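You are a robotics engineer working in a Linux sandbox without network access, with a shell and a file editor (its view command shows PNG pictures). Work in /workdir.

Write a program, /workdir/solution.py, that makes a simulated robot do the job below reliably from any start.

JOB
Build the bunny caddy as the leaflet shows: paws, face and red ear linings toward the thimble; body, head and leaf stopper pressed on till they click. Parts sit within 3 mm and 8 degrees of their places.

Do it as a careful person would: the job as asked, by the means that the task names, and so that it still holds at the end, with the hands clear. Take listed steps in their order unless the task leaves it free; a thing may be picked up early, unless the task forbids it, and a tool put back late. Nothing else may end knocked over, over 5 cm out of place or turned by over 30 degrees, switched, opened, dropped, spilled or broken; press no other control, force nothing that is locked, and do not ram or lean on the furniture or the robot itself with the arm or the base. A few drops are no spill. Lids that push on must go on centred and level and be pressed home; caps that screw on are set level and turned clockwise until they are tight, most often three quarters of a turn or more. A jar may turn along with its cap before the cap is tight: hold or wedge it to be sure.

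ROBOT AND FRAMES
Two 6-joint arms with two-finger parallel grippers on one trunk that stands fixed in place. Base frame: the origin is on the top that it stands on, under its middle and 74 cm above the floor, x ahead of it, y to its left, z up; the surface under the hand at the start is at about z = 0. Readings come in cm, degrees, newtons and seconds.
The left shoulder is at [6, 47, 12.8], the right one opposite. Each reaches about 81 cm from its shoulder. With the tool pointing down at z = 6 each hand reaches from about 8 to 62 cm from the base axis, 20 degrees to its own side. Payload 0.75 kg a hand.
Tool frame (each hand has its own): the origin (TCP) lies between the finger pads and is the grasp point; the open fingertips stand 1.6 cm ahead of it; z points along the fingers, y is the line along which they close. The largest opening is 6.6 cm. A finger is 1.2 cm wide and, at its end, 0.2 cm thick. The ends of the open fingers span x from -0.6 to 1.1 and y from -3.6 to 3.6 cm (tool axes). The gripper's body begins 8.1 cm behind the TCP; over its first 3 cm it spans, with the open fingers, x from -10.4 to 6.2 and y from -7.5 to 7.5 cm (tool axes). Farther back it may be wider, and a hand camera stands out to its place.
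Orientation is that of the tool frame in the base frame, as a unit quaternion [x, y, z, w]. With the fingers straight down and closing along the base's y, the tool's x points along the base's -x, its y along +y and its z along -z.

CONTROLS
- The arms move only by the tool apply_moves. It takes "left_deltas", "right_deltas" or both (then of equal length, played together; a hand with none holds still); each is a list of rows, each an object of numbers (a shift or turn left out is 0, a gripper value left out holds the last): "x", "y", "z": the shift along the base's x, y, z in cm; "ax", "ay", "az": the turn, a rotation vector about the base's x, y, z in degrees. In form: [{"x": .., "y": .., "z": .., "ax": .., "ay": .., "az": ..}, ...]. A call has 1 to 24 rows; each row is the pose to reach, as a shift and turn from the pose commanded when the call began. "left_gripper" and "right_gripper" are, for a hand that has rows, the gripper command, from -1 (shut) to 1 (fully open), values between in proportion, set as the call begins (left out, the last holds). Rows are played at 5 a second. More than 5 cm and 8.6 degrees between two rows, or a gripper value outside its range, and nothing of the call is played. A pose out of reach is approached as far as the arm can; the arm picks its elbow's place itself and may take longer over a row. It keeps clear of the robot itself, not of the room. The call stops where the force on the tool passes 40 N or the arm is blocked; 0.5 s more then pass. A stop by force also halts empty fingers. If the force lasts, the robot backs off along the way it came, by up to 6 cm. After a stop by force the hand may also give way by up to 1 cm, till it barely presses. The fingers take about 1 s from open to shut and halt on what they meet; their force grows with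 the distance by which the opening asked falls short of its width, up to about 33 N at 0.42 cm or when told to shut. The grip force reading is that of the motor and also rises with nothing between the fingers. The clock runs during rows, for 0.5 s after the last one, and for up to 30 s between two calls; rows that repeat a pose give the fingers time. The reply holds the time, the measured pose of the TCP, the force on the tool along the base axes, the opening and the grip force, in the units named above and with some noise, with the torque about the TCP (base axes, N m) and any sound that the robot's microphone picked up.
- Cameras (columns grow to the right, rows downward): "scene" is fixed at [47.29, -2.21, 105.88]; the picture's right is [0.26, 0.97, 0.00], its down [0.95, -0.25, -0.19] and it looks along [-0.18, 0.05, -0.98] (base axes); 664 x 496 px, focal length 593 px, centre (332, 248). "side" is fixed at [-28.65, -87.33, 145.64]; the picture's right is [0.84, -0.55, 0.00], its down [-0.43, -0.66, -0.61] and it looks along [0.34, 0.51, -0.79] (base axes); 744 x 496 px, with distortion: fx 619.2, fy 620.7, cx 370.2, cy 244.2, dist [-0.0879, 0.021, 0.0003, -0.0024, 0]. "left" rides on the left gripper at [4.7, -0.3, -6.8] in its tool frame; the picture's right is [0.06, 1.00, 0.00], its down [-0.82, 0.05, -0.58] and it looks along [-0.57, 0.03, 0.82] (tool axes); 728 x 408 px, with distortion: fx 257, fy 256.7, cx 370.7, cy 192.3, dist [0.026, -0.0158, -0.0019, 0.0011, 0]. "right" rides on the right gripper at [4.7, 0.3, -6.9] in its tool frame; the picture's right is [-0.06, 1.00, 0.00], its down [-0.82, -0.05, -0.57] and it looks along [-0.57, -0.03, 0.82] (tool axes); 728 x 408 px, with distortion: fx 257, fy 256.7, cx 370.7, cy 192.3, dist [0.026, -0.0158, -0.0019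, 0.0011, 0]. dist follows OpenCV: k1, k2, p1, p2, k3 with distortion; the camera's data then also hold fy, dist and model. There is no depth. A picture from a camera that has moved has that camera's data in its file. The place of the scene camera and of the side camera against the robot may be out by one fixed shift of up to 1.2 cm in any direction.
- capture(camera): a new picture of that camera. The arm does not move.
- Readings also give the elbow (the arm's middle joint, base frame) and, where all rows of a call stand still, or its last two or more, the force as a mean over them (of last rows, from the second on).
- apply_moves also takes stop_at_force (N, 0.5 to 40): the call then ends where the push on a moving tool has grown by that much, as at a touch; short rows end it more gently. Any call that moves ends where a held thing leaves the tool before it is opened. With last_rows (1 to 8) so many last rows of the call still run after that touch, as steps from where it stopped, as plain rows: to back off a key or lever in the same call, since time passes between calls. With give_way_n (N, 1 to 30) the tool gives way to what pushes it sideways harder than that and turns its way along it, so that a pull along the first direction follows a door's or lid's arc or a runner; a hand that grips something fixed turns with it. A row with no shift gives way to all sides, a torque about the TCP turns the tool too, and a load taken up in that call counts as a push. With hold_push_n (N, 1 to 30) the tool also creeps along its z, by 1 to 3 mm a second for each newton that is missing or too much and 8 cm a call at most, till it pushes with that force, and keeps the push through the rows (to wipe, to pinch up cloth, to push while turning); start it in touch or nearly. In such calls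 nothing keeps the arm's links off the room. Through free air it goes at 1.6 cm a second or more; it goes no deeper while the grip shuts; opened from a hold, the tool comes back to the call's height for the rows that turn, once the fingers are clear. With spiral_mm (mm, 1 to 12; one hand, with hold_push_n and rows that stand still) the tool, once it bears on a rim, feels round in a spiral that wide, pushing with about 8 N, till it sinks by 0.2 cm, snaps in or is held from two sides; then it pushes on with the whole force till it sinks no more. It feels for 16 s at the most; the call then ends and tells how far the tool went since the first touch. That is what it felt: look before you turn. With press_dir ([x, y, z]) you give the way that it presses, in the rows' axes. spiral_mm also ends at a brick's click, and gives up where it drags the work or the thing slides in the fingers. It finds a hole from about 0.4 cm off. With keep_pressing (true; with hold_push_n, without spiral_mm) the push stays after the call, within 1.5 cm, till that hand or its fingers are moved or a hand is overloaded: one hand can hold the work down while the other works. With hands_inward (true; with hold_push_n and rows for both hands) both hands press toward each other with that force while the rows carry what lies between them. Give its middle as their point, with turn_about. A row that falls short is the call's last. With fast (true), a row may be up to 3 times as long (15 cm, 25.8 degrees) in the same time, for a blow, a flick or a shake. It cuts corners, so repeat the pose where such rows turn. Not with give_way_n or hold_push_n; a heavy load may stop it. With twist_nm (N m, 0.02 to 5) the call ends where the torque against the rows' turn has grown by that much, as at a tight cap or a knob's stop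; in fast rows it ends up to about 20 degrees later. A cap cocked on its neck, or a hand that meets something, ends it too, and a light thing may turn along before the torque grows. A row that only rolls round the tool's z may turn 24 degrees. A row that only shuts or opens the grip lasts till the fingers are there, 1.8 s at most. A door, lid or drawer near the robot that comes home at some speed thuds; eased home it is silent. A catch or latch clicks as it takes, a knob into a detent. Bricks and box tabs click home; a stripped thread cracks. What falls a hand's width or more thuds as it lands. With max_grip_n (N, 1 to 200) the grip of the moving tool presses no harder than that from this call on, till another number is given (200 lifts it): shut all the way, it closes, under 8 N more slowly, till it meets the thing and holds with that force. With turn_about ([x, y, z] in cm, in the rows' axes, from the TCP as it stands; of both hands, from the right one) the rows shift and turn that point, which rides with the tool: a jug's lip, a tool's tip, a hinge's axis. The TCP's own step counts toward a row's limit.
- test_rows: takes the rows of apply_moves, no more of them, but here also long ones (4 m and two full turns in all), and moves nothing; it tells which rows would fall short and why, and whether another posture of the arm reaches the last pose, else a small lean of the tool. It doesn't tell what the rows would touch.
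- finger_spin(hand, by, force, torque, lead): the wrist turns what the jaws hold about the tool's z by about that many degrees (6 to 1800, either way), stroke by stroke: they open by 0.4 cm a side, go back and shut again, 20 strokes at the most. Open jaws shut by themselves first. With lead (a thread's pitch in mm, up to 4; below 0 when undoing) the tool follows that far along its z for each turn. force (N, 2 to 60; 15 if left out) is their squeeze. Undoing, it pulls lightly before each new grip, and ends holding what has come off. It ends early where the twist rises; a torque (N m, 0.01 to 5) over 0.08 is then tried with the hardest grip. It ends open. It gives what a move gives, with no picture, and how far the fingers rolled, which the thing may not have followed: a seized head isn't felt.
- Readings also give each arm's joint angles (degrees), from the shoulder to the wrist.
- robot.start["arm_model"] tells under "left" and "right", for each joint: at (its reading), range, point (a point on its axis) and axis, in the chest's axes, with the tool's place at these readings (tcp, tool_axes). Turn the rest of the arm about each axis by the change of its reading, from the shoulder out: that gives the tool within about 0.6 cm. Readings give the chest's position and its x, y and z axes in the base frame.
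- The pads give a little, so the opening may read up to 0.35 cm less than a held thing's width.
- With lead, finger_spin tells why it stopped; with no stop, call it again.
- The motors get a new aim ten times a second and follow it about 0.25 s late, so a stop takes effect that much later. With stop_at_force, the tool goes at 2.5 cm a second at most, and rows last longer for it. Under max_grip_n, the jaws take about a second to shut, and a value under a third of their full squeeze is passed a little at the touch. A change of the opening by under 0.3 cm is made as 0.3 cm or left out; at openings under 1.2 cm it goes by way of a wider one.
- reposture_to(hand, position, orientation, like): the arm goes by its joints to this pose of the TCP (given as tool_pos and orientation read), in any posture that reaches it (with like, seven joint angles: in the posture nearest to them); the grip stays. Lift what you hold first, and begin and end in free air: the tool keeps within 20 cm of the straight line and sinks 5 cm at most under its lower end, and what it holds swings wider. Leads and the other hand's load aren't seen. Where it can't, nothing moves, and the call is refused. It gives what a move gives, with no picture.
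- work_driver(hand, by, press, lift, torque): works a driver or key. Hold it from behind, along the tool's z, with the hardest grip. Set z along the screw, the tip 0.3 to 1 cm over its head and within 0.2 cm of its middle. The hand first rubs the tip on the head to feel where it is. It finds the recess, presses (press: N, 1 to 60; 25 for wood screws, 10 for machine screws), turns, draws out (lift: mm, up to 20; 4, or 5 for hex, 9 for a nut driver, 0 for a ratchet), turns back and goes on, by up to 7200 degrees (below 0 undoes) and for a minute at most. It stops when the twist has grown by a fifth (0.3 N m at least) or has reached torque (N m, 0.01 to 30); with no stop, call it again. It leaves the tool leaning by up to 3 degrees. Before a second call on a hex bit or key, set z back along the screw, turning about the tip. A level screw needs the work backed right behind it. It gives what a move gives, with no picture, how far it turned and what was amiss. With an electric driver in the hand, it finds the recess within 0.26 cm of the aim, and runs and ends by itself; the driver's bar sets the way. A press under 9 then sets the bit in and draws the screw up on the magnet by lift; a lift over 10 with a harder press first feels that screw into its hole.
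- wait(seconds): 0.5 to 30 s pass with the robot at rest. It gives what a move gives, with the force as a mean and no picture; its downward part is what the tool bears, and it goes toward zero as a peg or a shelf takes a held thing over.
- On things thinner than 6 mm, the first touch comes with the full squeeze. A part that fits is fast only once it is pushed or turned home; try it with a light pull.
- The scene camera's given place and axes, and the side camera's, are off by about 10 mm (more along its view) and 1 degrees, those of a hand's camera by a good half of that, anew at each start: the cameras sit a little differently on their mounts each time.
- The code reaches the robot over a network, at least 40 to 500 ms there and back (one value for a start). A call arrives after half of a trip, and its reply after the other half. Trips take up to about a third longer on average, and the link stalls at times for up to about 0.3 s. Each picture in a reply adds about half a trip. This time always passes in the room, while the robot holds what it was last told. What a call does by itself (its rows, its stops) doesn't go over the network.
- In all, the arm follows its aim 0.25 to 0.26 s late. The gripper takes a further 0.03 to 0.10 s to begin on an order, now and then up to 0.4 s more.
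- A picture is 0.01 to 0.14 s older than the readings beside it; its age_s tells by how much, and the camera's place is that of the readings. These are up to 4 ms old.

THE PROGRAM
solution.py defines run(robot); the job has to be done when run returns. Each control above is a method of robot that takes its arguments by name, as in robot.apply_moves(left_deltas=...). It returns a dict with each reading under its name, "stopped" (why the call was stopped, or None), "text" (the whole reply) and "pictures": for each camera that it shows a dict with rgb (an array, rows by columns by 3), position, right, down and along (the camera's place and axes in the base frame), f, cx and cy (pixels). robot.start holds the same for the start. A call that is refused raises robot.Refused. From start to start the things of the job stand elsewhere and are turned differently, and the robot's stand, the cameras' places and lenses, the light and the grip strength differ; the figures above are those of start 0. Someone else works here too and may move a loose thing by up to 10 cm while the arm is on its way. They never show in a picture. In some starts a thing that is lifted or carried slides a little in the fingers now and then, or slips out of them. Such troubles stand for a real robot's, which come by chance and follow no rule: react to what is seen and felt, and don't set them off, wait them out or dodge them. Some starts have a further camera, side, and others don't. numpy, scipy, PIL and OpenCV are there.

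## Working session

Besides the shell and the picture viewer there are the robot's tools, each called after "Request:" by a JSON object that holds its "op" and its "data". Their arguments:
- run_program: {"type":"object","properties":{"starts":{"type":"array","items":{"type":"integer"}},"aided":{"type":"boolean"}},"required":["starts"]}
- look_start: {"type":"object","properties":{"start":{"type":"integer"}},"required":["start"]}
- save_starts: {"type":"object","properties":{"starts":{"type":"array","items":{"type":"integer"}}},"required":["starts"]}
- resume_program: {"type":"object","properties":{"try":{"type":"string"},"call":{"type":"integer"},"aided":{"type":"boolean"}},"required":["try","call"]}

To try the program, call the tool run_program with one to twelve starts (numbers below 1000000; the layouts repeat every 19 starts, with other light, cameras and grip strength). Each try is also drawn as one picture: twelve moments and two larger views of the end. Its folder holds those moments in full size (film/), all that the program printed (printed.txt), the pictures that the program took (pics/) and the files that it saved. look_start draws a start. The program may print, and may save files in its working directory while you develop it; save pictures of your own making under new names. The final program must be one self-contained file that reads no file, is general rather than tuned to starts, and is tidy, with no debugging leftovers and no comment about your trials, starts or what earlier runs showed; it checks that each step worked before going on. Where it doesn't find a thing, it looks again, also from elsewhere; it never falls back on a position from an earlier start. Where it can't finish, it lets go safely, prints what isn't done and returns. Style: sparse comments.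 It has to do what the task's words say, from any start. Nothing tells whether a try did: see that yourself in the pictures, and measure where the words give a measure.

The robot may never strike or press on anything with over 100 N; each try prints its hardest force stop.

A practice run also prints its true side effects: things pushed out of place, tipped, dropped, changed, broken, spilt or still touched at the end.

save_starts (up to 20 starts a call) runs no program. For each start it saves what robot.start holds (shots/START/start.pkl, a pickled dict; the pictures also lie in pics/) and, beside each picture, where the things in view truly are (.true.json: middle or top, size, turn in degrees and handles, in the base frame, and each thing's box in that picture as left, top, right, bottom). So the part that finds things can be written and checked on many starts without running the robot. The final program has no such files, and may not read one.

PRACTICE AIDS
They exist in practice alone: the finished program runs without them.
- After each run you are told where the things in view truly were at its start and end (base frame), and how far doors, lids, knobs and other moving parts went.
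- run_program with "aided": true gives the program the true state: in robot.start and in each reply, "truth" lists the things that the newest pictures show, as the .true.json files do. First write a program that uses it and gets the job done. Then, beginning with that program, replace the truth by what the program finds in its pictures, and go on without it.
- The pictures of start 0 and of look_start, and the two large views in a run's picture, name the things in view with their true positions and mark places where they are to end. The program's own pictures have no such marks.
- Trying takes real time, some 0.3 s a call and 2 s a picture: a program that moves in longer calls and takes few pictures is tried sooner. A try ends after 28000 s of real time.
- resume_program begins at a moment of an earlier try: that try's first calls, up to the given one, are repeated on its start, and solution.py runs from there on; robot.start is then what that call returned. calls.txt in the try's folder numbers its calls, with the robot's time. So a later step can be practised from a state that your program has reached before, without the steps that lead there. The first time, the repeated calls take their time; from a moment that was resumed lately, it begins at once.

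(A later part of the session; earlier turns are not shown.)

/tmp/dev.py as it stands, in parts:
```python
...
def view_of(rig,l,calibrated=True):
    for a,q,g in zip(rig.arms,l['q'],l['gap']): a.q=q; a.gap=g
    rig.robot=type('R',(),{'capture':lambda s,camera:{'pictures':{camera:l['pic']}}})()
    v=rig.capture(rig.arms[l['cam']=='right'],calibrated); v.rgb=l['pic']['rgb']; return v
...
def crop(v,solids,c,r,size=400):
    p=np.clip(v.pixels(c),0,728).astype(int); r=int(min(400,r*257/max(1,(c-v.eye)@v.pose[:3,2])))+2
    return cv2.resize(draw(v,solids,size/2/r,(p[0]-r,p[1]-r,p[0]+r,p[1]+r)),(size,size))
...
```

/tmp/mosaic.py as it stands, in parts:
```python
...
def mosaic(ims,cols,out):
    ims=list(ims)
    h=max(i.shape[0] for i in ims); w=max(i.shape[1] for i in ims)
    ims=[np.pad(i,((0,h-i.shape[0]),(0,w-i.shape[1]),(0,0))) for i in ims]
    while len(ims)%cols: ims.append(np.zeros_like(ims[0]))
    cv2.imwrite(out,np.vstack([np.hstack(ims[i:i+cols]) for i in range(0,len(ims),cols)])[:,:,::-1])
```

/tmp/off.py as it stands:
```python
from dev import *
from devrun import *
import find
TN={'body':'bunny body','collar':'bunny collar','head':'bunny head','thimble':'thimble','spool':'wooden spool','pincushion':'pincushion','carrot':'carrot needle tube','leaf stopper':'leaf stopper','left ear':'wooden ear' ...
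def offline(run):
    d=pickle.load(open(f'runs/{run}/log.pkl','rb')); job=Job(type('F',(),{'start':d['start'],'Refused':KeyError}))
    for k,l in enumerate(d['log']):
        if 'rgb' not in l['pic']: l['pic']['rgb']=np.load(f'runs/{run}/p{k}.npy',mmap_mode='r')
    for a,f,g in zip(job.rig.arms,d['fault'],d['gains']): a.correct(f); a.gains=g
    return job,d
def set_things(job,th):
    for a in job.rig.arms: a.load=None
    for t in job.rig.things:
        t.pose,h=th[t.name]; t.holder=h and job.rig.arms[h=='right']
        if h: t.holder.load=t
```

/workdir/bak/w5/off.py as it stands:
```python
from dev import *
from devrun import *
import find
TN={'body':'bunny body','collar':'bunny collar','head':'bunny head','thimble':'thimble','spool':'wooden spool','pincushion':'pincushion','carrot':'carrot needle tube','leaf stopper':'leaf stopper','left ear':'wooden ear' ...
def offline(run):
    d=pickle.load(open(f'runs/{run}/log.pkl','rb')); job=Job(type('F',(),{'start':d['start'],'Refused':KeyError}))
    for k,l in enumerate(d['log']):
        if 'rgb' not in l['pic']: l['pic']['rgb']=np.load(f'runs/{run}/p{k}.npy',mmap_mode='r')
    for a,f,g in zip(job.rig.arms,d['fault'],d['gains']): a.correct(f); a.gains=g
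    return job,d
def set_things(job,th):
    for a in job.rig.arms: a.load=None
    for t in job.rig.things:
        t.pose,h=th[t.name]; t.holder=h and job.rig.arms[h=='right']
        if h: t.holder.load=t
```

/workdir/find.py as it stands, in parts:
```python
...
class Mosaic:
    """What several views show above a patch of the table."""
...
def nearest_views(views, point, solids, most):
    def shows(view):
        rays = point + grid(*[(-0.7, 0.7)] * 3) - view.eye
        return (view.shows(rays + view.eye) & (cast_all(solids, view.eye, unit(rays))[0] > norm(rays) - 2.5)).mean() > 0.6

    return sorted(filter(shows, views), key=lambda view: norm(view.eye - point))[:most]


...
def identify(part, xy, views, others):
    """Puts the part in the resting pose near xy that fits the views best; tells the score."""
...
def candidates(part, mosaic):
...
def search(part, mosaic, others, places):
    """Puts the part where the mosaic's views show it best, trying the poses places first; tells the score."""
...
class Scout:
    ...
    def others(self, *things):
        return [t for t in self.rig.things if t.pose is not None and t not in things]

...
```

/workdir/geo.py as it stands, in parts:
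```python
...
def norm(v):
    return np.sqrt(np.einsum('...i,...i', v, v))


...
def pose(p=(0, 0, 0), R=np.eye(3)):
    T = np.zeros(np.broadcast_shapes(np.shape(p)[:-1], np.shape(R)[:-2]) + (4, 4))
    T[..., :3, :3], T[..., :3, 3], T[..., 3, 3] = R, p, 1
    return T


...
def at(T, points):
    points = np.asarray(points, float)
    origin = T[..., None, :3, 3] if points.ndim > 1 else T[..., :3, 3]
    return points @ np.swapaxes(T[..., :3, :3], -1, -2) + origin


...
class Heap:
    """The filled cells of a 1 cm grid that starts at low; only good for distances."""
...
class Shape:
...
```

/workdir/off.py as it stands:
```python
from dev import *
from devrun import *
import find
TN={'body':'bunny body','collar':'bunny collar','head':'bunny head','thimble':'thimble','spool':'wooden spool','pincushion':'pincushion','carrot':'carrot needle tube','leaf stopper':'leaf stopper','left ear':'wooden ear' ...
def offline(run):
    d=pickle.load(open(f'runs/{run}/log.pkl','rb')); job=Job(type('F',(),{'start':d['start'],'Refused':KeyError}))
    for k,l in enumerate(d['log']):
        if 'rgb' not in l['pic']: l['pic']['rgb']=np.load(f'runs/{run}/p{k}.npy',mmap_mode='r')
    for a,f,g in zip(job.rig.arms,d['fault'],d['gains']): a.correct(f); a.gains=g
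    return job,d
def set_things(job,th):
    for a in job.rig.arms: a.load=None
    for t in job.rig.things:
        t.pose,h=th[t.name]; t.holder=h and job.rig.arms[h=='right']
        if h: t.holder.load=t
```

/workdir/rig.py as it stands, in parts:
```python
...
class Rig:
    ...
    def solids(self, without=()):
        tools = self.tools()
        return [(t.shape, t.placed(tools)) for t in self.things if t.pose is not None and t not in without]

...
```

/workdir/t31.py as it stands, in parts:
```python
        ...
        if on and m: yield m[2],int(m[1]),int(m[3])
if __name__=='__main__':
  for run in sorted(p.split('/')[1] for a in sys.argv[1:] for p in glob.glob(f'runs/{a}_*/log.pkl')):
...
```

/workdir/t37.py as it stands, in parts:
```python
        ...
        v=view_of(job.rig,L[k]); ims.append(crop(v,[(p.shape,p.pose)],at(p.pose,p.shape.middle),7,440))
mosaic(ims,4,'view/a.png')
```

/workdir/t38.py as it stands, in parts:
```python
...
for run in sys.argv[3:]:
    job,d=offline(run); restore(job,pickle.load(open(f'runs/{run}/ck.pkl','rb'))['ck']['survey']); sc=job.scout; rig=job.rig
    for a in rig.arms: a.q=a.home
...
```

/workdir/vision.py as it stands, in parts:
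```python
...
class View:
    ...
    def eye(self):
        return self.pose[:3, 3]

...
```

Request:
{"op": "run_program", "data": {"starts": [47,49,54,55,56,39], "aided": true}}

```text
start 47: the program ran to its end; ended at 1455 s after 742 calls; force stops 0; side effects: none; picture: runs/023_start47/film.png
truly, at the start (base frame, cm): caddy base middle [27.7, 4.7, 3.7], turned -89.0 degrees; bunny collar middle [26.2, 32.4, 1.3], turned -88.0 degrees; wooden ear middle [34.6, 35.7, 4.4], turned -88.0 degrees; wooden ear middle [34.8, 28.7, 4.4], turned -88.0 degrees; pincushion middle [29.5, -18.7, 2.8], turned 45.0 degrees; wooden spool middle [42.8, -26.4, 1.6], turned -99.0 degrees; thimble middle [13.7, 2.8, 1.1], turned 50.0 degrees; carrot needle tube middle [2.7, -14.2, 3.2], turned 38.0 degrees; bunny body middle [10.6, 32.0, 2.0], turned 167.0 degrees; bunny head middle [49.1, 33.2, 2.4], turned -86.0 degrees; leaf stopper middle [19.8, -41.8, 0.8], turned -86.0 degrees; bunny parts board middle [27.7, 32.0, 1.1], turned -88.0 degrees; caddy notions parts board middle [28.6, -24.4, 1.2], turned -90.0 degrees; leaflet middle [55.3, 4.8, 13.3], turned -84.0 degrees
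truly, at the end (base frame, cm): caddy base middle [27.5, 5.2, 3.7], turned -88.0 degrees; bunny collar middle [29.2, 5.3, 9.0], turned 34.0 degrees; wooden ear middle [27.4, 27.8, 1.1], turned -44.0 degrees; wooden ear middle [29.5, 3.1, 16.1], turned -88.0 degrees; pincushion middle [29.5, -18.7, 2.8], turned 45.0 degrees; wooden spool middle [42.8, -26.4, 1.6], turned -99.0 degrees; thimble middle [13.7, 2.8, 1.1], turned 50.0 degrees; carrot needle tube middle [2.7, -14.2, 3.2], turned 38.0 degrees; bunny body middle [29.8, 5.3, 6.5], turned -88.0 degrees; bunny head middle [29.3, 5.2, 11.9], turned -88.0 degrees; leaf stopper middle [19.8, -41.8, 0.8], turned -86.0 degrees; bunny parts board middle [27.5, 32.1, 1.1], turned -88.0 degrees; doll quilt middle [29.1, -53.2, 1.9], its own corners [[26.7, -57.5, 0.1], [20.2, -52.1, 0.1], [42.2, -53.3, 0.1], [37.4, -64.7, 0.1]], 26% lying open; caddy notions parts board middle [28.6, -24.4, 1.2], turned -90.0 degrees
Stopped: gave up on the left ear: the left ear was not found
done 4 calls 742 pics 199

start 49: the program ran to its end; ended at 1601 s after 774 calls; force stops 0; side effects: none; picture: runs/023_start49/film.png
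truly, at the start (base frame, cm): caddy base middle [30.3, 4.7, 3.7], turned -107.0 degrees; bunny collar middle [29.8, 34.8, 1.3], turned -88.0 degrees; wooden ear middle [38.2, 38.0, 4.4], turned -88.0 degrees; wooden ear middle [38.4, 31.0, 4.4], turned -88.0 degrees; pincushion middle [12.4, -19.4, 2.0], turned 165.0 degrees; wooden spool middle [42.3, -33.2, 2.1], turned 168.0 degrees; thimble middle [26.3, -37.7, 1.1], turned -160.0 degrees; carrot needle tube middle [45.2, -19.9, 3.2], turned 69.0 degrees; bunny body middle [46.6, 37.3, 2.0], turned 9.0 degrees; bunny head middle [14.9, 14.2, 2.4], turned 147.0 degrees; leaf stopper middle [35.0, -11.0, 1.6], turned 101.0 degrees; caddy notions parts board middle [28.6, -21.5, 1.2], turned -90.0 degrees; leaflet middle [57.3, 8.1, 13.3], turned -91.0 degrees; bunny parts board middle [31.3, 34.3, 1.1], turned -88.0 degrees; doll quilt middle [29.1, -48.2, 1.9], its own corners [[26.7, -52.5, 0.1], [20.2, -47.1, 0.1], [42.3, -48.2, 0.1], [37.5, -59.7, 0.1]], 26% lying open
truly, at the end (base frame, cm): caddy base middle [30.2, 5.0, 3.7], turned -106.0 degrees; bunny collar middle [32.0, 4.5, 9.0], turned 113.0 degrees; wooden ear middle [27.3, -17.0, 1.1], turned -135.0 degrees; wooden ear middle [38.1, 31.1, 4.4], turned -88.0 degrees; pincushion middle [12.4, -19.4, 2.0], turned 165.0 degrees; wooden spool middle [42.3, -33.2, 2.1], turned 168.0 degrees; thimble middle [26.3, -37.7, 1.1], turned -160.0 degrees; carrot needle tube middle [45.2, -19.9, 3.2], turned 69.0 degrees; bunny body middle [32.4, 4.3, 6.5], turned -106.0 degrees; bunny head middle [32.0, 4.5, 11.8], turned -106.0 degrees; leaf stopper middle [35.0, -11.0, 1.6], turned 101.0 degrees; doll quilt middle [29.1, -48.2, 1.9], its own corners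 [[26.7, -52.5, 0.1], [20.2, -47.1, 0.1], [42.3, -48.2, 0.1], [37.5, -59.7, 0.1]], 26% lying open; bunny parts board middle [31.0, 34.3, 1.1], turned -88.0 degrees; caddy notions parts board middle [28.6, -21.5, 1.2], turned -90.0 degrees
Stopped: gave up on the right ear: the right ear was not found
done 3 calls 774 pics 182

start 54: the program ran to its end; ended at 2422 s after 1226 calls; force stops 0; side effects: none; picture: runs/023_start54/film.png
truly, at the start (base frame, cm): caddy base middle [28.9, -8.4, 3.7], turned -84.0 degrees; bunny collar middle [30.3, 21.5, 1.3], turned -85.0 degrees; wooden ear middle [38.6, 25.2, 4.4], turned -85.0 degrees; wooden ear middle [39.1, 18.2, 4.4], turned -85.0 degrees; pincushion middle [42.3, -49.9, 2.6], turned 40.0 degrees; wooden spool middle [42.6, -15.8, 2.1], turned 57.0 degrees; thimble middle [48.9, -44.6, 1.1], turned 141.0 degrees; carrot needle tube middle [25.4, -39.6, 4.0], turned -75.0 degrees; bunny body middle [46.8, 12.2, 2.0], turned 16.0 degrees; bunny head middle [15.8, 33.2, 2.4], turned -70.0 degrees; leaf stopper middle [16.4, -35.4, 0.8], turned 169.0 degrees; caddy notions parts board middle [29.6, -38.8, 1.2], turned -87.0 degrees; bunny parts board middle [31.9, 21.1, 1.1], turned -85.0 degrees; doll quilt middle [34.1, -63.2, 1.9], its own corners [[31.7, -67.5, 0.1], [25.2, -62.1, 0.1], [47.2, -63.3, 0.1], [42.4, -74.7, 0.1]], 26% lying open; leaflet middle [61.6, -5.9, 13.3], turned -90.0 degrees
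truly, at the end (base frame, cm): caddy base middle [28.8, -8.5, 3.7], turned -84.0 degrees; bunny collar middle [30.6, -8.4, 9.0], turned 2.0 degrees; wooden ear middle [22.8, 18.5, 1.8], turned -48.0 degrees; wooden ear middle [30.9, -10.2, 16.1], turned -82.0 degrees; pincushion middle [42.3, -49.9, 2.6], turned 40.0 degrees; wooden spool middle [42.6, -15.8, 2.1], turned 57.0 degrees; thimble middle [48.9, -44.6, 1.1], turned 141.0 degrees; carrot needle tube middle [25.4, -39.6, 4.0], turned -75.0 degrees; bunny body middle [31.1, -8.2, 6.5], turned -84.0 degrees; bunny head middle [30.6, -8.3, 11.8], turned -82.0 degrees; leaf stopper middle [16.4, -35.4, 0.8], turned 169.0 degrees; caddy notions parts board middle [29.6, -38.8, 1.2], turned -87.0 degrees; bunny parts board middle [31.7, 21.2, 1.1], turned -85.0 degrees; doll quilt middle [34.1, -63.2, 1.9], its own corners [[31.7, -67.5, 0.1], [25.2, -62.1, 0.1], [47.2, -63.3, 0.1], [42.4, -74.7, 0.1]], 26% lying open
Stopped: gave up on the left ear: the left ear was not found
done 4 calls 1226 pics 301

start 55: the program ran to its end; ended at 2147 s after 1033 calls; force stops 0; side effects: none; picture: runs/023_start55/film.png
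truly, at the start (base frame, cm): caddy base middle [34.8, 3.7, 3.7], turned -93.0 degrees; bunny collar middle [30.5, 33.2, 1.3], turned -86.0 degrees; wooden ear middle [38.8, 36.8, 4.4], turned -86.0 degrees; wooden ear middle [39.2, 29.8, 4.4], turned -86.0 degrees; pincushion middle [21.7, -18.4, 2.6], turned 13.0 degrees; wooden spool middle [49.3, -22.4, 2.1], turned -76.0 degrees; thimble middle [23.4, -40.9, 1.1], turned -60.0 degrees; carrot needle tube middle [22.3, -3.7, 3.2], turned 99.0 degrees; bunny body middle [19.0, 14.2, 2.0], turned -84.0 degrees; bunny head middle [42.3, 15.7, 2.2], turned -16.0 degrees; leaf stopper middle [43.4, -17.7, 1.6], turned 31.0 degrees; caddy notions parts board middle [33.6, -26.5, 1.2], turned -90.0 degrees; leaflet middle [59.1, 4.9, 13.3], turned -92.0 degrees; bunny parts board middle [32.0, 32.8, 1.1], turned -86.0 degrees; doll quilt middle [34.1, -53.2, 1.9], its own corners [[31.7, -57.5, 0.1], [25.2, -52.1, 0.1], [47.3, -53.2, 0.1], [42.5, -64.7, 0.1]], 26% lying open
truly, at the end (base frame, cm): caddy base middle [34.8, 3.8, 3.7], turned -93.0 degrees; bunny collar middle [36.7, 3.7, 9.0], turned -35.0 degrees; wooden ear middle [41.6, 17.7, 1.0], turned 5.0 degrees; wooden ear middle [39.2, 29.9, 4.4], turned -86.0 degrees; pincushion middle [21.7, -18.4, 2.6], turned 13.0 degrees; wooden spool middle [49.3, -22.4, 2.1], turned -76.0 degrees; thimble middle [23.4, -40.9, 1.1], turned -60.0 degrees; carrot needle tube middle [22.3, -3.7, 3.2], turned 99.0 degrees; bunny body middle [37.1, 3.7, 6.5], turned -95.0 degrees; bunny head middle [36.5, 3.7, 11.9], turned -93.0 degrees; leaf stopper middle [43.4, -17.7, 1.6], turned 31.0 degrees; doll quilt middle [34.1, -53.2, 1.9], its own corners [[31.7, -57.5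, 0.1], [25.2, -52.1, 0.1], [47.3, -53.2, 0.1], [42.5, -64.7, 0.1]], 26% lying open; bunny parts board middle [31.9, 32.9, 1.1], turned -86.0 degrees; caddy notions parts board middle [33.6, -26.5, 1.2], turned -90.0 degrees
Stopped: gave up on the right ear: the right ear was not found
done 3 calls 1033 pics 253

start 56: the program ran to its end; ended at 1282 s after 587 calls; force stops 0; side effects: none; picture: runs/023_start56/film.png
truly, at the start (base frame, cm): caddy base middle [31.3, 0.6, 3.7], turned -94.0 degrees; bunny collar middle [33.7, 30.1, 1.3], turned -74.0 degrees; wooden ear middle [41.1, 35.3, 4.4], turned -74.0 degrees; wooden ear middle [43.0, 28.6, 4.4], turned -74.0 degrees; pincushion middle [17.9, -29.6, 2.5], turned -10.0 degrees; wooden spool middle [46.5, -22.2, 2.1], turned -84.0 degrees; thimble middle [38.8, -19.3, 1.9], turned -89.0 degrees; carrot needle tube middle [16.8, -5.0, 3.2], turned -85.0 degrees; bunny body middle [28.6, 24.4, 2.8], turned -57.0 degrees; bunny head middle [24.8, 37.4, 3.2], turned 36.0 degrees; leaf stopper middle [16.1, -15.8, 0.8], turned 92.0 degrees; bunny parts board middle [35.3, 30.1, 1.1], turned -74.0 degrees; caddy notions parts board middle [30.1, -29.4, 1.2], turned -88.0 degrees; leaflet middle [61.6, -0.9, 13.3], turned -89.0 degrees; doll quilt middle [34.1, -53.2, 1.9], its own corners [[31.7, -57.5, 0.1], [25.2, -52.1, 0.1], [47.3, -53.2, 0.1], [42.5, -64.7, 0.1]], 26% lying open
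truly, at the end (base frame, cm): caddy base middle [31.5, 0.4, 3.7], turned -94.0 degrees; bunny collar middle [33.2, 0.3, 9.0], turned 163.0 degrees; wooden ear middle [39.8, 32.8, 2.4], turned -73.0 degrees; wooden ear middle [42.9, 28.6, 4.4], turned -74.0 degrees; pincushion middle [17.9, -29.6, 2.5], turned -10.0 degrees; wooden spool middle [46.5, -22.2, 2.1], turned -84.0 degrees; thimble middle [38.8, -19.3, 1.9], turned -89.0 degrees; carrot needle tube middle [16.8, -5.0, 3.2], turned -85.0 degrees; bunny body middle [33.8, 0.3, 6.5], turned -94.0 degrees; bunny head middle [33.2, 0.4, 11.9], turned -96.0 degrees; leaf stopper middle [16.1, -15.8, 0.8], turned 92.0 degrees; caddy notions parts board middle [30.1, -29.4, 1.2], turned -88.0 degrees; doll quilt middle [34.1, -53.2, 1.9], its own corners [[31.7, -57.5, 0.1], [25.2, -52.1, 0.1], [47.3, -53.2, 0.1], [42.5, -64.7, 0.1]], 26% lying open; bunny parts board middle [35.2, 30.1, 1.1], turned -74.0 degrees
Stopped: gave up on the right ear: the right ear was not found
done 3 calls 587 pics 129

start 39: the program ran to its end; ended at 1663 s after 801 calls; force stops 0; side effects: none; picture: runs/023_start39/film.png
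truly, at the start (base frame, cm): caddy base middle [26.7, 2.9, 3.7], turned -98.0 degrees; bunny collar middle [29.0, 33.6, 1.3], turned -85.0 degrees; wooden ear middle [37.1, 37.4, 4.4], turned -85.0 degrees; wooden ear middle [37.8, 30.4, 4.4], turned -85.0 degrees; pincushion middle [39.7, -2.2, 2.0], turned 31.0 degrees; wooden spool middle [26.9, -33.7, 2.9], turned 126.0 degrees; thimble middle [31.2, -45.5, 1.1], turned 41.0 degrees; carrot needle tube middle [41.6, 12.0, 3.2], turned -154.0 degrees; bunny body middle [16.2, 24.1, 2.0], turned -153.0 degrees; bunny head middle [21.7, 48.2, 2.4], turned 151.0 degrees; leaf stopper middle [13.8, -17.8, 0.8], turned 81.0 degrees; caddy notions parts board middle [27.7, -25.5, 1.2], turned -90.0 degrees; leaflet middle [56.7, -1.5, 13.3], turned -87.0 degrees; bunny parts board middle [30.5, 33.3, 1.1], turned -85.0 degrees
truly, at the end (base frame, cm): caddy base middle [26.7, 2.7, 3.7], turned -98.0 degrees; bunny collar middle [28.5, 2.5, 9.0], turned -98.0 degrees; wooden ear middle [37.0, 37.5, 4.4], turned -85.0 degrees; wooden ear middle [34.7, 6.4, 1.0], turned -95.0 degrees; pincushion middle [39.7, -2.2, 2.0], turned 31.0 degrees; wooden spool middle [26.9, -33.7, 2.9], turned 126.0 degrees; thimble middle [31.2, -45.5, 1.1], turned 41.0 degrees; carrot needle tube middle [41.6, 12.0, 3.2], turned -154.0 degrees; bunny body middle [29.0, 2.4, 6.5], turned -98.0 degrees; bunny head middle [28.4, 2.5, 11.8], turned -98.0 degrees; leaf stopper middle [13.8, -17.8, 0.8], turned 81.0 degrees; bunny parts board middle [30.3, 33.3, 1.1], turned -85.0 degrees; doll quilt middle [29.1, -53.2, 1.9], its own corners [[26.7, -57.5, 0.1], [20.2, -52.1, 0.1], [42.3, -53.2, 0.1], [37.5, -64.7, 0.1]], 26% lying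 open; caddy notions parts board middle [27.7, -25.5, 1.2], turned -90.0 degrees
Stopped: gave up on the right ear: no grip was found for the right ear
done 3 calls 801 pics 206
```

```bash
cd /workdir; for d in runs/023_start*; do echo "== $d"; grep -E "DROP|FOUND|TROUBLE|close look|pick |put_down|inspect|STOPPED|FAILED" $d/dev.txt | grep -v "advance TROUBLE the .* is not where\|pick TROUBLE\|find TROUBLE" | sed -n '/DROP/,$p' | cut -c1-140 | head -42; done
```

```text
== runs/023_start39
 247 p53  DROP collar [31.4 19.  15.5]
 249 p53  advance TROUBLE dropped
 265 p58    close look collar [31.8 16.4  0.3] 2
 265 p58  FOUND collar [31.8 16.4  0.3] tilt 0 ([31.5, 18.4, 15.6], -165.0, 3)
 282 p60  pick collar True left seat score -1.9 tilts 0 0 h 0.5 cost 0.54 w 4.54 gap 4.48
 314 p66  inspect collar (array([ 0.08, -0.  ,  2.86,  0.  ]), True) False ([28.4, 2.5, 9.0], -99.0, 180)
 325 p68    FAILED play it fell short [ 16. -17. 148. -10.  60. -27.]
 325 p68  servo TROUBLE the left arm was stopped: it fell short
 326 p68  advance TROUBLE the left arm was stopped: it fell short
 341 p70  pick head True left seat score -0.9 tilts 24 24 h 2.2 cost 0.16 w 5.2 gap 4.96
 387 p79  inspect head (array([0.07, 0.39, 1.44, 0.6 ]), True) False ([28.4, 2.5, 12.3], -97.0, 2)
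 409 p81  inspect head (array([ 0.06, -0.04,  2.23,  0.18]), True) True ([28.4, 2.5, 11.8], -98.0, 1)
 421 p83  pick right ear True left seat score -0.8 tilts 32 16 h 4.6 cost 0.16 w 0.6 gap 0.48
 422 p83  DROP right ear [35.   8.9 16.4]
 424 p83  advance TROUBLE dropped
 441 p88    close look right ear [34.   7.5  1.4] 2
 447 p90    close look right ear [34.2  6.6  0.8] 2
 447 p90  FOUND right ear [34.   6.4  0.5] tilt 103 ([34.7, 6.4, 1.0], -95.0, 83)
 447 p90  advance TROUBLE no grip was found for the right ear
 465 p95    close look right ear [29.4 -5.3  4.5] 2
 471 p97    close look right ear [29.4 -5.3  4.5] 2
 491 p104   close look right ear [ 30.3 -38.2   1.6] 2
 498 p106   close look right ear [34.   5.6  1.4] 2
 498 p106 FOUND right ear [33.9  5.7  1.3] tilt 102 ([34.7, 6.4, 1.0], -95.0, 83)
 498 p106 advance TROUBLE no grip was found for the right ear
 513 p111   close look right ear [33.9  4.9  1.6] 2
 519 p113   close look right ear [47.3 10.1  0.2] 2
 537 p120   close look right ear [48.7 -7.6  0.4] 2
 543 p122   close look right ear [ 17.8 -15.9   0.5] 2
 568 p132   close look right ear [48.1 -8.1  0.5] 2
 574 p134   close look right ear [48.5 -9.3  0.1] 2
 574 p134 FOUND right ear [48.4 -9.2 -0.2] tilt 92 ([34.7, 6.4, 1.0], -95.0, 83)
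 574 p134 advance TROUBLE no grip was found for the right ear
 590 p139   close look right ear [ 41.4 -48.7   0.8] 2
 598 p141   close look right ear [33.9  6.9  2. ] 2
 616 p147   close look right ear [ 27.7 -45.    0.6] 2
 617 p147   close look right ear [48.9 -6.5  0.7] 0
 653 p159   close look right ear [ 17.5 -17.3   1.4] 2
 659 p161   close look right ear [ 16.9 -18.5   0.5] 2
 660 p161   close look right ear [48.9 -6.5  0.7] 0
 660 p161 advance TROUBLE the right ear was not found
 676 p166   close look right ear [33.2  5.2  0.5] 2
== runs/023_start47
 288 p62  DROP right ear [36.2 31.4  9.6]
 290 p62  advance TROUBLE dropped
 306 p67    close look right ear [34.3 28.8  4.3] 2
 306 p67  FOUND right ear [34.4 28.8  4.4] tilt 0 ([34.8, 28.7, 4.4], -88.0, 0)
 320 p69  pick right ear True left seat score -0.8 tilts 28 11 h 4.6 cost 0.16 w 0.6 gap 0.48
 351 p75  inspect right ear (array([ 0.24, -0.04,  5.93,  1.49]), True) False ([29.5, 3.1, 16.1], -88.0, 22)
 351 p75  advance TROUBLE no grip was found for the left ear
 368 p80    close look left ear [ 39.5 -24.5   0.4] 2
 374 p82    close look left ear [ 40.2 -28.7   0.4] 2
 387 p87    close look left ear [ 32.5 -47.4   0.4] 2
 415 p99    close look left ear [38.  34.   1.1] 2
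 421 p101   close look left ear [37.9 33.4  1.5] 2
 421 p101 FOUND left ear [38.  33.4  1.6] tilt 68 ([38.5, 33.2, 1.6], 77.0, 69)
 437 p103 pick left ear True left REST score -5.7 tilts 13 56 h 3.9 cost 2.10 w 2.1 gap 1.98
 453 p104 put_down left ear [24.2 25.1  4.7]
 462 p106 confirm TROUBLE the left ear is not where it was
 479 p111   close look left ear [27.  16.6  0.4] 2
 485 p113   close look left ear [16.1 37.7  1.3] 2
 528 p130   close look left ear [ 18.2 -47.6   1.2] 2
 534 p132   close look left ear [ 31.6 -47.3   0.7] 2
 542 p134   close look left ear [ 39.4 -24.3   0.4] 2
 542 p134 FOUND left ear [ 39.5 -24.6   0.5] tilt 85 ([29.5, 3.1, 16.1], -88.0, 22)
 542 p134 advance TROUBLE no grip was found for the left ear
 558 p139   close look left ear [ 26.5 -45.7   1. ] 2
 564 p141   close look left ear [ 19.4 -46.2   3.3] 2
 582 p147   close look left ear [ 17.3 -42.1   0.4] 2
 588 p149   close look left ear [ 17.9 -42.1   0.8] 2
 618 p161   close look left ear [ 17.8 -42.1   0.4] 2
 624 p163   close look left ear [ 19.  -43.6   0.5] 2
 634 p166   close look left ear [ 15.4 -44.    1.5] 2
 640 p168   close look left ear [ 15.4 -44.    1.5] 2
 640 p168 advance TROUBLE the left ear was not found
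 656 p173   close look left ear [43.2 -3.3  3. ] 2
 665 p175   close look left ear [ 38.9 -24.   -0.1] 2
 679 p180   close look left ear [ 40.3 -60.6   1. ] 2
 685 p182   close look left ear [ 39.2 -26.3   0.2] 2
 718 p194   close look left ear [ 18.5 -42.4   0. ] 2
 726 p196   close look left ear [27.2 20.8  1.6] 2
 735 p199   close look left ear [14.9 41.6  0.5] 2
 735 p199 advance TROUBLE the left ear was not found
 737 p199 mount TROUBLE gave up on the left ear: the left ear was not found
 737 p199 STOPPED gave up on the left ear: the left ear was not found
== runs/023_start49
 320 p72  DROP right ear [46.2 17.9 12.8]
 322 p72  advance TROUBLE dropped
 338 p77    close look right ear [43.5 11.4  1.3] 2
 338 p77  FOUND right ear [44.  11.4  1.1] tilt 117 ([44.0, 11.9, 0.3], -4.0, 90)
 346 p79  pick right ear False left REST score -6.0 tilts 18 10 h 3.9 cost 2.16 w 2.1 gap 4.0
 365 p81  advance TROUBLE the fingers do not hold the right ear
 382 p86    close look right ear [43.4 11.7  0.3] 2
 382 p86  FOUND right ear [43.3 11.6  0.3] tilt 93 ([43.2, 11.9, 0.3], -12.0, 90)
 401 p88  advance TROUBLE the fingers do not hold the right ear
 432 p98    close look right ear [43.  11.8  0.3] 2
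 432 p98  FOUND right ear [42.9 11.8  0.3] tilt 95 ([42.8, 12.0, 0.3], -12.0, 90)
 452 p100 advance TROUBLE the fingers do not hold the right ear
 484 p110   close look right ear [43.  11.8  0.1] 2
 484 p110 FOUND right ear [43.  11.7  0.3] tilt 92 ([42.8, 12.0, 0.3], -13.0, 90)
 504 p112 pick right ear True left REST score -7.2 tilts 9 10 h 3.9 cost 2.22 w 2.1 gap 1.96
 531 p115 put_down right ear [14.1  6.9  0.3]
 550 p117 pick right ear True right REST score -6.1 tilts 29 60 h 3.9 cost 2.22 w 2.1 gap 1.96
 570 p118 put_down right ear [ 24.6 -14.4   4.5]
 578 p120 confirm TROUBLE the right ear is not where it was
 594 p125   close look right ear [ 39.  -29.9   1. ] 2
 601 p127   close look right ear [ 25.9 -40.4   0.7] 2
 619 p134   close look right ear [ 39.4 -43.7   0.7] 2
 625 p136   close look right ear [ 26.2 -40.3   1. ] 2
 653 p146   close look right ear [ 26.  -40.1   1.7] 2
 660 p148   close look right ear [48.8  1.7 -0.1] 2
 668 p150   close look right ear [ 26.  -40.1   1.4] 2
 674 p152   close look right ear [ 41.9 -52.5   1.1] 2
 674 p152 advance TROUBLE the right ear was not found
 692 p157   close look right ear [24.5 21.1  0.8] 2
 699 p159   close look right ear [ 29.6 -41.9   0.4] 2
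 716 p165   close look right ear [ 41.1 -52.7   1.6] 2
 722 p167   close look right ear [ 17.9 -17.    0.7] 2
 752 p178   close look right ear [19.  44.3  0.8] 2
 759 p180   close look right ear [ 38.9 -32.3   0.4] 2
 767 p182   close look right ear [ 18.6 -43.8   0.3] 2
 767 p182 advance TROUBLE the right ear was not found
 769 p182 mount TROUBLE gave up on the right ear: the right ear was not found
 769 p182 STOPPED gave up on the right ear: the right ear was not found
== runs/023_start54
 218 p47  DROP collar [33.6  9.3 10.1]
 220 p47  advance TROUBLE dropped
 236 p52    close look collar [32.9  5.2  0.3] 2
 236 p52  FOUND collar [32.8  5.3  0.4] tilt 0 ([32.6, 5.3, 0.5], 121.0, 180)
 253 p54  pick collar True right seat score -2.3 tilts 15 15 h 0.5 cost 0.54 w 4.54 gap 4.48
 293 p60  inspect collar (array([ 0.1 , -0.  ,  3.46,  0.  ]), True) False ([30.6, -8.3, 9.0], 1.0, 180)
 307 p62  pick head True left REST score -0.5 tilts 12 12 h 2.2 cost 0.16 w 5.2 gap 4.98
 326 p63  put_down head [27.  12.5  2.9]
 343 p65  pick head True right seat score -1.1 tilts 34 36 h 2.2 cost 0.16 w 5.2 gap 4.86
 379 p71  inspect head (array([0.02, 0.04, 0.66, 2.25]), True) True ([30.6, -8.3, 11.8], -82.0, 1)
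 397 p73  pick right ear True left seat score -2.7 tilts 52 38 h 5.6 cost 0.16 w 0.6 gap 0.48
 398 p73  DROP right ear [37.3  7.6 13.7]
 400 p73  advance TROUBLE dropped
 416 p78    close look right ear [43.2  4.1  0.5] 2
 416 p78  FOUND right ear [43.2  4.   0.6] tilt 101 ([42.9, 4.2, 0.3], 33.0, 90)
 425 p80  pick right ear False right REST score -6.8 tilts 49 52 h 3.9 cost 2.10 w 2.1 gap 3.98
 436 p82  pick right ear False right REST score -7.3 tilts 43 52 h 3.9 cost 2.22 w 2.1 gap 3.18
 460 p84  advance TROUBLE the fingers do not hold the right ear
 478 p89    close look right ear [41.6  3.5  0.3] 2
 478 p89  FOUND right ear [41.6  3.5  0.3] tilt 88 ([41.3, 3.6, 0.3], 30.0, 90)
 499 p91  pick right ear True right REST score -6.9 tilts 41 48 h 3.9 cost 2.22 w 2.1 gap 1.97
 517 p92  put_down right ear [14.6  5.6  3.6]
 535 p94  pick right ear True right seat score -0.5 tilts 7 18 h 4.6 cost 0.16 w 0.6 gap 0.49
 569 p100 inspect right ear (array([ 0.09, -0.1 ,  3.56,  0.45]), True) False ([30.9, -10.2, 16.1], -82.0, 19)
 587 p102 pick left ear True left seat score -0.8 tilts 16 32 h 4.6 cost 0.16 w 0.6 gap 0.49
 588 p102 DROP left ear [39.6 18.  10.6]
 590 p102 advance TROUBLE dropped
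 607 p107   close look left ear [ 39.9 -14.2   0.9] 2
 613 p109   close look left ear [ 29.9 -48.    2.2] 2
 632 p115   close look left ear [ 17.8 -44.3   0.6] 2
 638 p117   close look left ear [ 36.9 -57.5   0.9] 2
 663 p126   close look left ear [-5.9 -3.5  0.2] 2
 670 p128   close look left ear [ 18.5 -34.9   0.2] 2
 677 p130   close look left ear [ 18.3 -35.4   0.2] 2
 677 p130 FOUND left ear [ 18.3 -35.5   0.4] tilt 90 ([30.9, -10.2, 16.1], -82.0, 19)
 677 p130 advance TROUBLE no grip was found for the left ear
 692 p135   close look left ear [ 17.7 -45.7   2. ] 2
 698 p137   close look left ear [ 17.6 -46.    0.8] 2
 712 p142   close look left ear [ 17.5 -46.3   0.8] 2
 718 p144   close look left ear [ 18.1 -45.7   1.1] 2
 750 p156   close look left ear [ 17.5 -45.9   0.1] 2
 756 p158   close look left ear [ 19.3 -37.4   0.2] 2
== runs/023_start55
 189 p62  DROP body [23.1  3.3 14.4]
 191 p62  advance TROUBLE dropped
 209 p67    close look body [-2.7  8.4  2.1] 2
 209 p67  FOUND body [-2.9  8.4  2. ] tilt 101 ([-2.1, 8.3, 2.1], 134.0, 101)
 210 p67    FAILED play it fell short [-120.   17.   88.   11.   72. -100.]
 211 p67    FAILED play it fell short [-120.   17.   88.   11.   72. -100.]
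 226 p69  pick body True left REST score -0.9 tilts 12 11 h 1.9 cost 0.32 w 5.44 gap 5.22
 244 p70  put_down body [14.3 18.   1.8]
 255 p72  pick body True left REST score -2.6 tilts 50 52 h 1.3 cost 0.63 w 5.38 gap 5.28
 273 p73  put_down body [16.3 18.9  4.1]
 289 p75  pick body True left seat score -0.4 tilts 8 8 h 1.9 cost 0.16 w 5.44 gap 5.18
 322 p81  inspect body (array([0.01, 0.16, 0.41, 2.33]), True) False ([37.1, 3.7, 6.6], -95.0, 0)
 340 p83  inspect body (array([0.01, 0.13, 0.73, 1.82]), True) True ([37.1, 3.7, 6.5], -95.0, 0)
 356 p85  pick collar True left seat score -2.1 tilts 7 8 h 0.5 cost 0.54 w 4.54 gap 4.38
 357 p85    FAILED play stopped in row 20 (left hand): the held thing left the tool; the commanded pose  [-38.   5. 115. -15.  59.  -0.]
 357 p85  glide TROUBLE the left arm was stopped: stopped in row 20 (left hand): the held thing left the tool; the commanded pose is now the
 357 p85  advance TROUBLE the left arm was stopped: stopped in row 20 (left hand): the held thing left the tool; the commanded pose is now t
 373 p90    close look collar [30.  22.2  0.9] 2
 373 p90  FOUND collar [30.  22.3  1.2] tilt 0 ([30.9, 22.1, 1.3], 167.0, 0)
 388 p92  pick collar True left seat score -2.2 tilts 8 8 h 0.5 cost 0.54 w 4.54 gap 4.38
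 425 p98  inspect collar (array([0.07, 0.02, 2.31, 0.  ]), True) False ([36.7, 3.7, 9.0], -35.0, 0)
 446 p100 pick head True left REST score -1.9 tilts 13 62 h 2.2 cost 0.16 w 5.2 gap 4.77
 467 p101 put_down head [18.7  6.4  2.5]
 476 p103 pick head False right seat score -1.5 tilts 27 36 h 2.2 cost 0.16 w 5.2 gap 6.59
 484 p105 pick head False left REST score -2.8 tilts 61 48 h 2.2 cost 0.16 w 5.2 gap 6.34
 492 p107 pick head False left seat score -0.4 tilts 12 12 h 2.2 cost 0.16 w 5.2 gap 6.34
 499 p109 pick head False left seat score -2.7 tilts 59 24 h 2.2 cost 0.16 w 5.2 gap 6.34
 506 p111 pick head False left seat score -0.4 tilts 12 12 h 2.2 cost 0.16 w 5.2 gap 6.34
 513 p113 pick head False left seat score -2.7 tilts 58 24 h 2.2 cost 0.16 w 5.2 gap 6.34
 521 p115 pick head False left seat score -0.4 tilts 12 12 h 2.2 cost 0.16 w 5.2 gap 6.34
 528 p117 pick head False left seat score -2.1 tilts 60 12 h 2.2 cost 0.16 w 5.2 gap 6.34
 535 p119 pick head False left seat score -0.4 tilts 12 12 h 2.2 cost 0.16 w 5.2 gap 6.34
 544 p121 pick head False right seat score -3.6 tilts 32 60 h 2.2 cost 0.16 w 5.2 gap 5.89
 559 p123 pick head True right seat score -3.1 tilts 35 60 h 2.2 cost 0.16 w 5.2 gap 4.86
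 590 p129 inspect head (array([0.14, 0.45, 2.49, 1.32]), True) False ([36.6, 3.7, 12.3], -93.0, 1)
 614 p131 inspect head (array([0.05, 0.08, 2.54, 1.37]), True) True ([36.5, 3.7, 11.9], -93.0, 3)
 628 p133 pick right ear True left seat score -1.1 tilts 40 24 h 4.6 cost 0.16 w 0.6 gap 0.48
 629 p133 DROP right ear [44.9 16.8 22. ]
 631 p133 advance TROUBLE dropped
 648 p138   close look right ear [40.4 34.7  0.6] 2
 655 p140   close look right ear [46.7 -7.1  1.4] 2
 669 p145   close look right ear [38.8 16.2  0.8] 2
== runs/023_start56
 440 p80  DROP right ear [44.9 32.8 10.8]
 442 p80  advance TROUBLE dropped
 458 p85    close look right ear [32.5 16.1  1.6] 2
 465 p87    close look right ear [ 19.1 -17.1   0.1] 2
 508 p104   close look right ear [-5.9  4.6  0.8] 2
 511 p104 advance TROUBLE the right ear was not found
 526 p109   close look right ear [50.1 18.9  1.2] 2
 565 p125   close look right ear [52.2 10.7 -0. ] 2
 573 p127   close look right ear [ 22.3 -40.8   0.6] 2
 580 p129   close look right ear [ 27.  -44.1   0.9] 2
 580 p129 advance TROUBLE the right ear was not found
 582 p129 mount TROUBLE gave up on the right ear: the right ear was not found
 582 p129 STOPPED gave up on the right ear: the right ear was not found
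```

```bash
cd /workdir && export OMP_NUM_THREADS=1; cat > earcases.py <<'E'
from off import *
# run, part, first picture, last picture (one look round), truth
CASES=[('023_start47','left ear',106,109,(27.4,27.8,1.1)),('023_start49','right ear',120,123,(27.3,-17,1.1)),('023_start54','left ear',102,105,(22.8,18.5,1.8)),
 ('023_start55','right ear',133,136,(41.6,17.7,1.0)),('023_start56','right ear',80,83,(39.8,32.8,2.4)),('023_start39','right ear',83,86,(34.7,6.4,1.0)),
 ('023_start47','left ear',75,78,(38.5,33.2,1.6)),('023_start49','right ear',72,75,(44,11.9,.3)),('023_start54','right ear',73,76,(42.9,4.2,.3))]
def load(case,more=0):
    run,name,a,b,c=case; job,d=offline(run); L=d['log']; set_things(job,L[a]['things']); p=[t for t in job.parts if t.name==name][0]
    st=pickle.load(open(f'runs/{run}/ck.pkl','rb'))['ck']['survey']; job.scout.heaps=[(Shape(Heap(*h)),np.eye(4)) for h in st['heaps']]
    return job,L,p,[view_of(job.rig,l) for l in L[a:b+more]],np.array(c,float)
if __name__=='__main__':
    ims=[]
    for case in CASES:
        job,L,p,views,c=load(case,12)
        vs=nearest_views(views,c,job.rig.solids(),2)
        for v in (vs+vs+views)[:2]:
            im=np.ascontiguousarray(crop(v,[],c,7,300)); cv2.putText(im,f'{case[0][9:]} {views.index(v)} {norm(v.eye-c):.0f}',(3,12),0,.45,(255,255,0)); ims.append(im)
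    mosaic(ims,6,'view/a.png')
E
python earcases.py; grep -E "DROP|FOUND|TROUBLE" runs/023_start54/dev.txt | tail -12 | cut -c1-130;  grep -E "DROP|FOUND|TROUBLE" runs/023_start55/dev.txt | tail -9 | cut -c1-130
```

```text
 834 p175 advance TROUBLE the left ear is not where it was
 927 p206 find TROUBLE the left ear was not found
 927 p206 advance TROUBLE the left ear was not found
 944 p211 FOUND left ear [52.  -6.7 -0.3] tilt 90 ([30.9, -10.2, 16.1], -82.0, 19)
 944 p211 advance TROUBLE no grip was found for the left ear
1034 p241 FOUND left ear [ 19.4 -38.7   0. ] tilt 82 ([30.9, -10.2, 16.1], -82.0, 19)
1034 p241 advance TROUBLE no grip was found for the left ear
1116 p267 find TROUBLE no free way for the left arm
1116 p267 advance TROUBLE no free way for the left arm
1219 p301 find TROUBLE the left ear was not found
1219 p301 advance TROUBLE the left ear was not found
1221 p301 mount TROUBLE gave up on the left ear: the left ear was not found
 903 p222 advance TROUBLE no free way for the right arm
 905 p222 advance TROUBLE no grip was found for the right ear
 911 p222 find TROUBLE no free way for the right arm
 911 p222 advance TROUBLE no free way for the right arm
 917 p222 find TROUBLE no free way for the right arm
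 917 p222 advance TROUBLE no free way for the right arm
1025 p253 find TROUBLE the right ear was not found
1025 p253 advance TROUBLE the right ear was not found
1027 p253 mount TROUBLE gave up on the right ear: the right ear was not found
```

View /workdir/view/a.png

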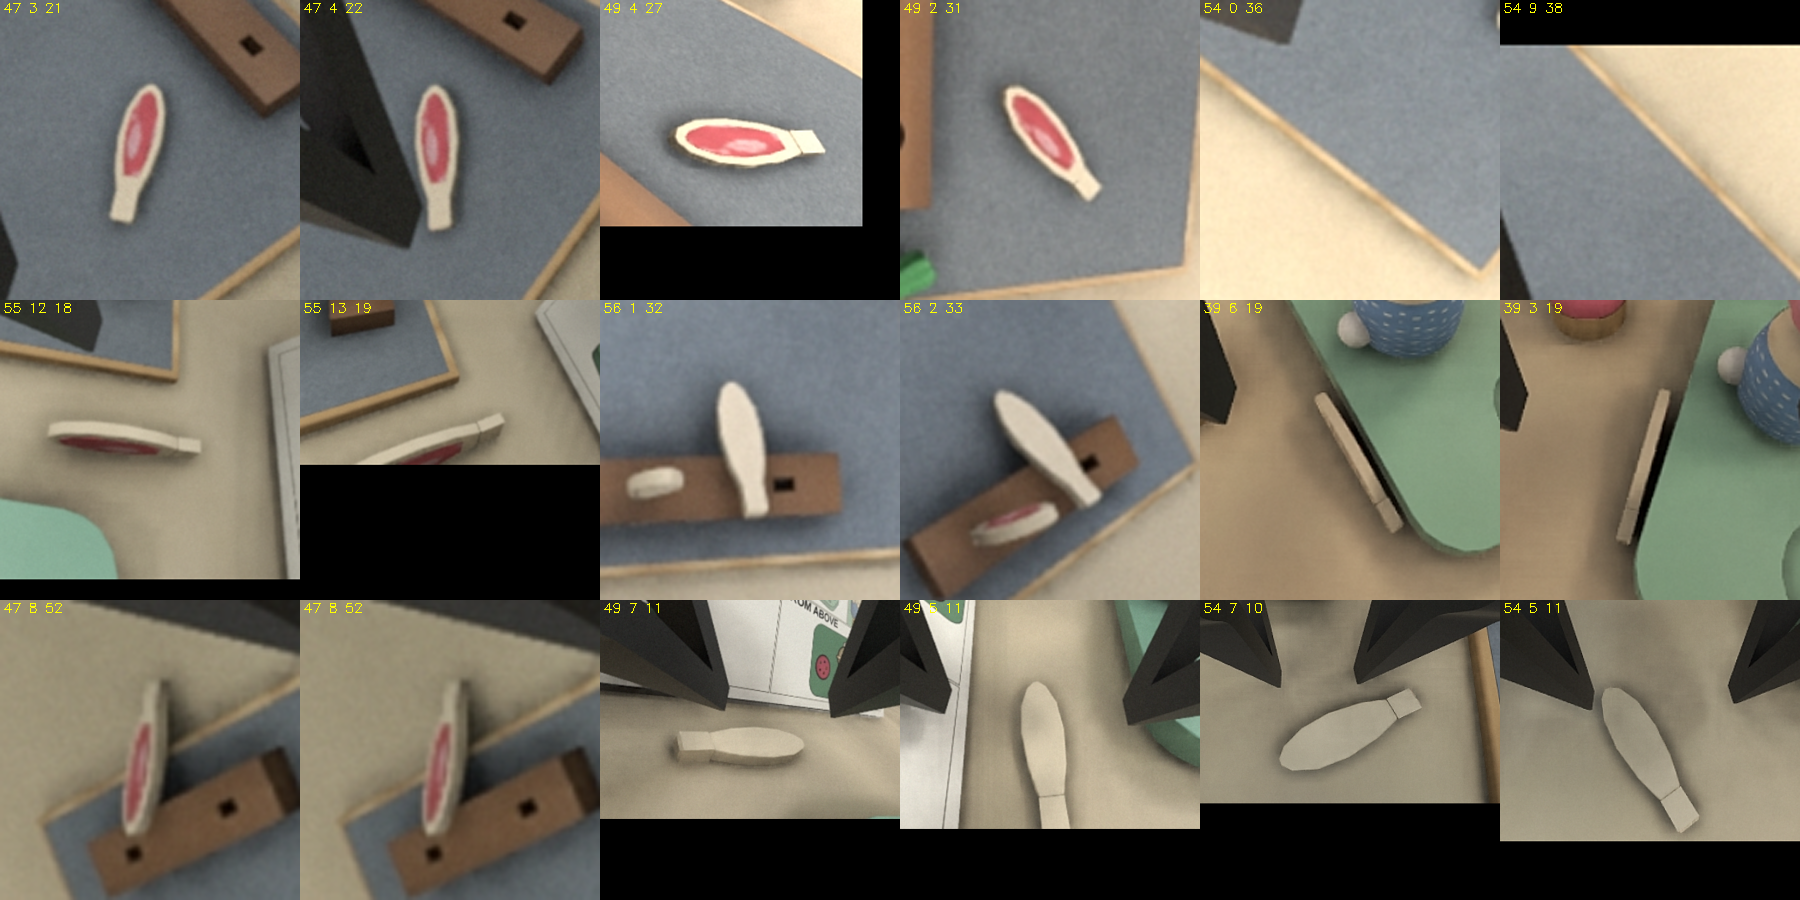

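```bash
cd /workdir && export OMP_NUM_THREADS=1; python - <<'E'
import pickle,numpy as np
d=pickle.load(open('runs/023_start54/log.pkl','rb'))
print([(k,[(t['centre'],t['tilt']) for t in l['truth'] if 'ear' in t['name'] and t['centre'][2]<8]) for k,l in enumerate(d['log']) if k in (102,103,104,110,130,150,170,173,176,180)])
E
cat > t39.py <<'E'
from earcases import *
for i in eval(sys.argv[1]):
    case=CASES[i]; job,L,p,views,c=load(case); sc=job.scout; t0=time.time()
    mo=Mosaic(views,[(sc.leaflet.shape,sc.leaflet.pose)]); cs=np.array(list(candidates(p,mo))); dist=norm(cs-c[:2]) if len(cs) else np.array([99])
    s=identify(p,cs[dist.argmin()] if dist.min()<3 else c[:2],views,sc.others(p))
    print(case[0][4:],len(cs),'nearest cand',dist.argmin(),dist.min().round(1),f'identify {s:.2f}',p.pose is not None and (at(p.pose,p.shape.middle)-c,p.pose[2,:3]),f'{time.time()-t0:.0f}s')
    p.pose=None; s=search(p,mo,sc.others(p),[]); print('    search',f'{s:.2f}',p.pose is not None and at(p.pose,p.shape.middle)-c)
E
python t39.py "[0,1,3,4,5,6,7,8]"
```

```text
[(102, [([35.0, 17.9, 1.9], 103)]), (103, [([35.0, 17.9, 1.9], 103)]), (104, [([35.0, 17.9, 1.9], 103)]), (110, [([35.0, 17.9, 1.9], 103)]), (130, [([35.0, 17.9, 1.9], 103)]), (150, [([35.0, 17.9, 1.9], 103)]), (170, [([35.0, 17.9, 1.9], 103)]), (173, [([22.8, 18.5, 1.8], 83)]), (176, [([22.8, 18.5, 1.8], 83)]), (180, [([22.8, 18.5, 1.8], 83)])]
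start47 12 nearest cand 0 1.3 identify 0.00 False 0s
    search 0.40 [ -0.4  -11.21  -0.72]
start49 12 nearest cand 0 1.2 identify 0.00 False 0s
    search 0.28 [ 11.71 -12.88  -0.09]
start55 12 nearest cand 7 1.1 identify 0.38 (array([-0.65,  0.14, -0.69]), array([-0.44,  0.87,  0.24])) 1s
    search 0.40 [-1.15 17.03 -0.43]
start56 8 nearest cand 4 2.2 identify 0.00 False 0s
    search 0.26 [ -7.34 -16.66  -0.82]
start39 12 nearest cand 6 1.9 identify 0.51 (array([-0.72,  1.1 ,  0.41]), array([0.09, 0.96, 0.27])) 1s
    search 0.51 [-0.74 -0.27  0.41]
start47 12 nearest cand 9 39.8 identify 0.00 False 0s
    search 0.32 [  1.02 -57.66  -1.2 ]
start49 12 nearest cand 7 2.1 identify 0.77 (array([ 0.37, -0.33, -0.41]), array([ 0.32,  0.93, -0.18])) 1s
    search 0.56 [-0.48 -0.46  1.02]
start54 12 nearest cand 6 2.0 identify 0.70 (array([ 0.22, -0.  ,  0.1 ]), array([ 0.02,  1.  , -0.03])) 1s
    search 0.71 [ 0.31 -0.14  0.23]
```

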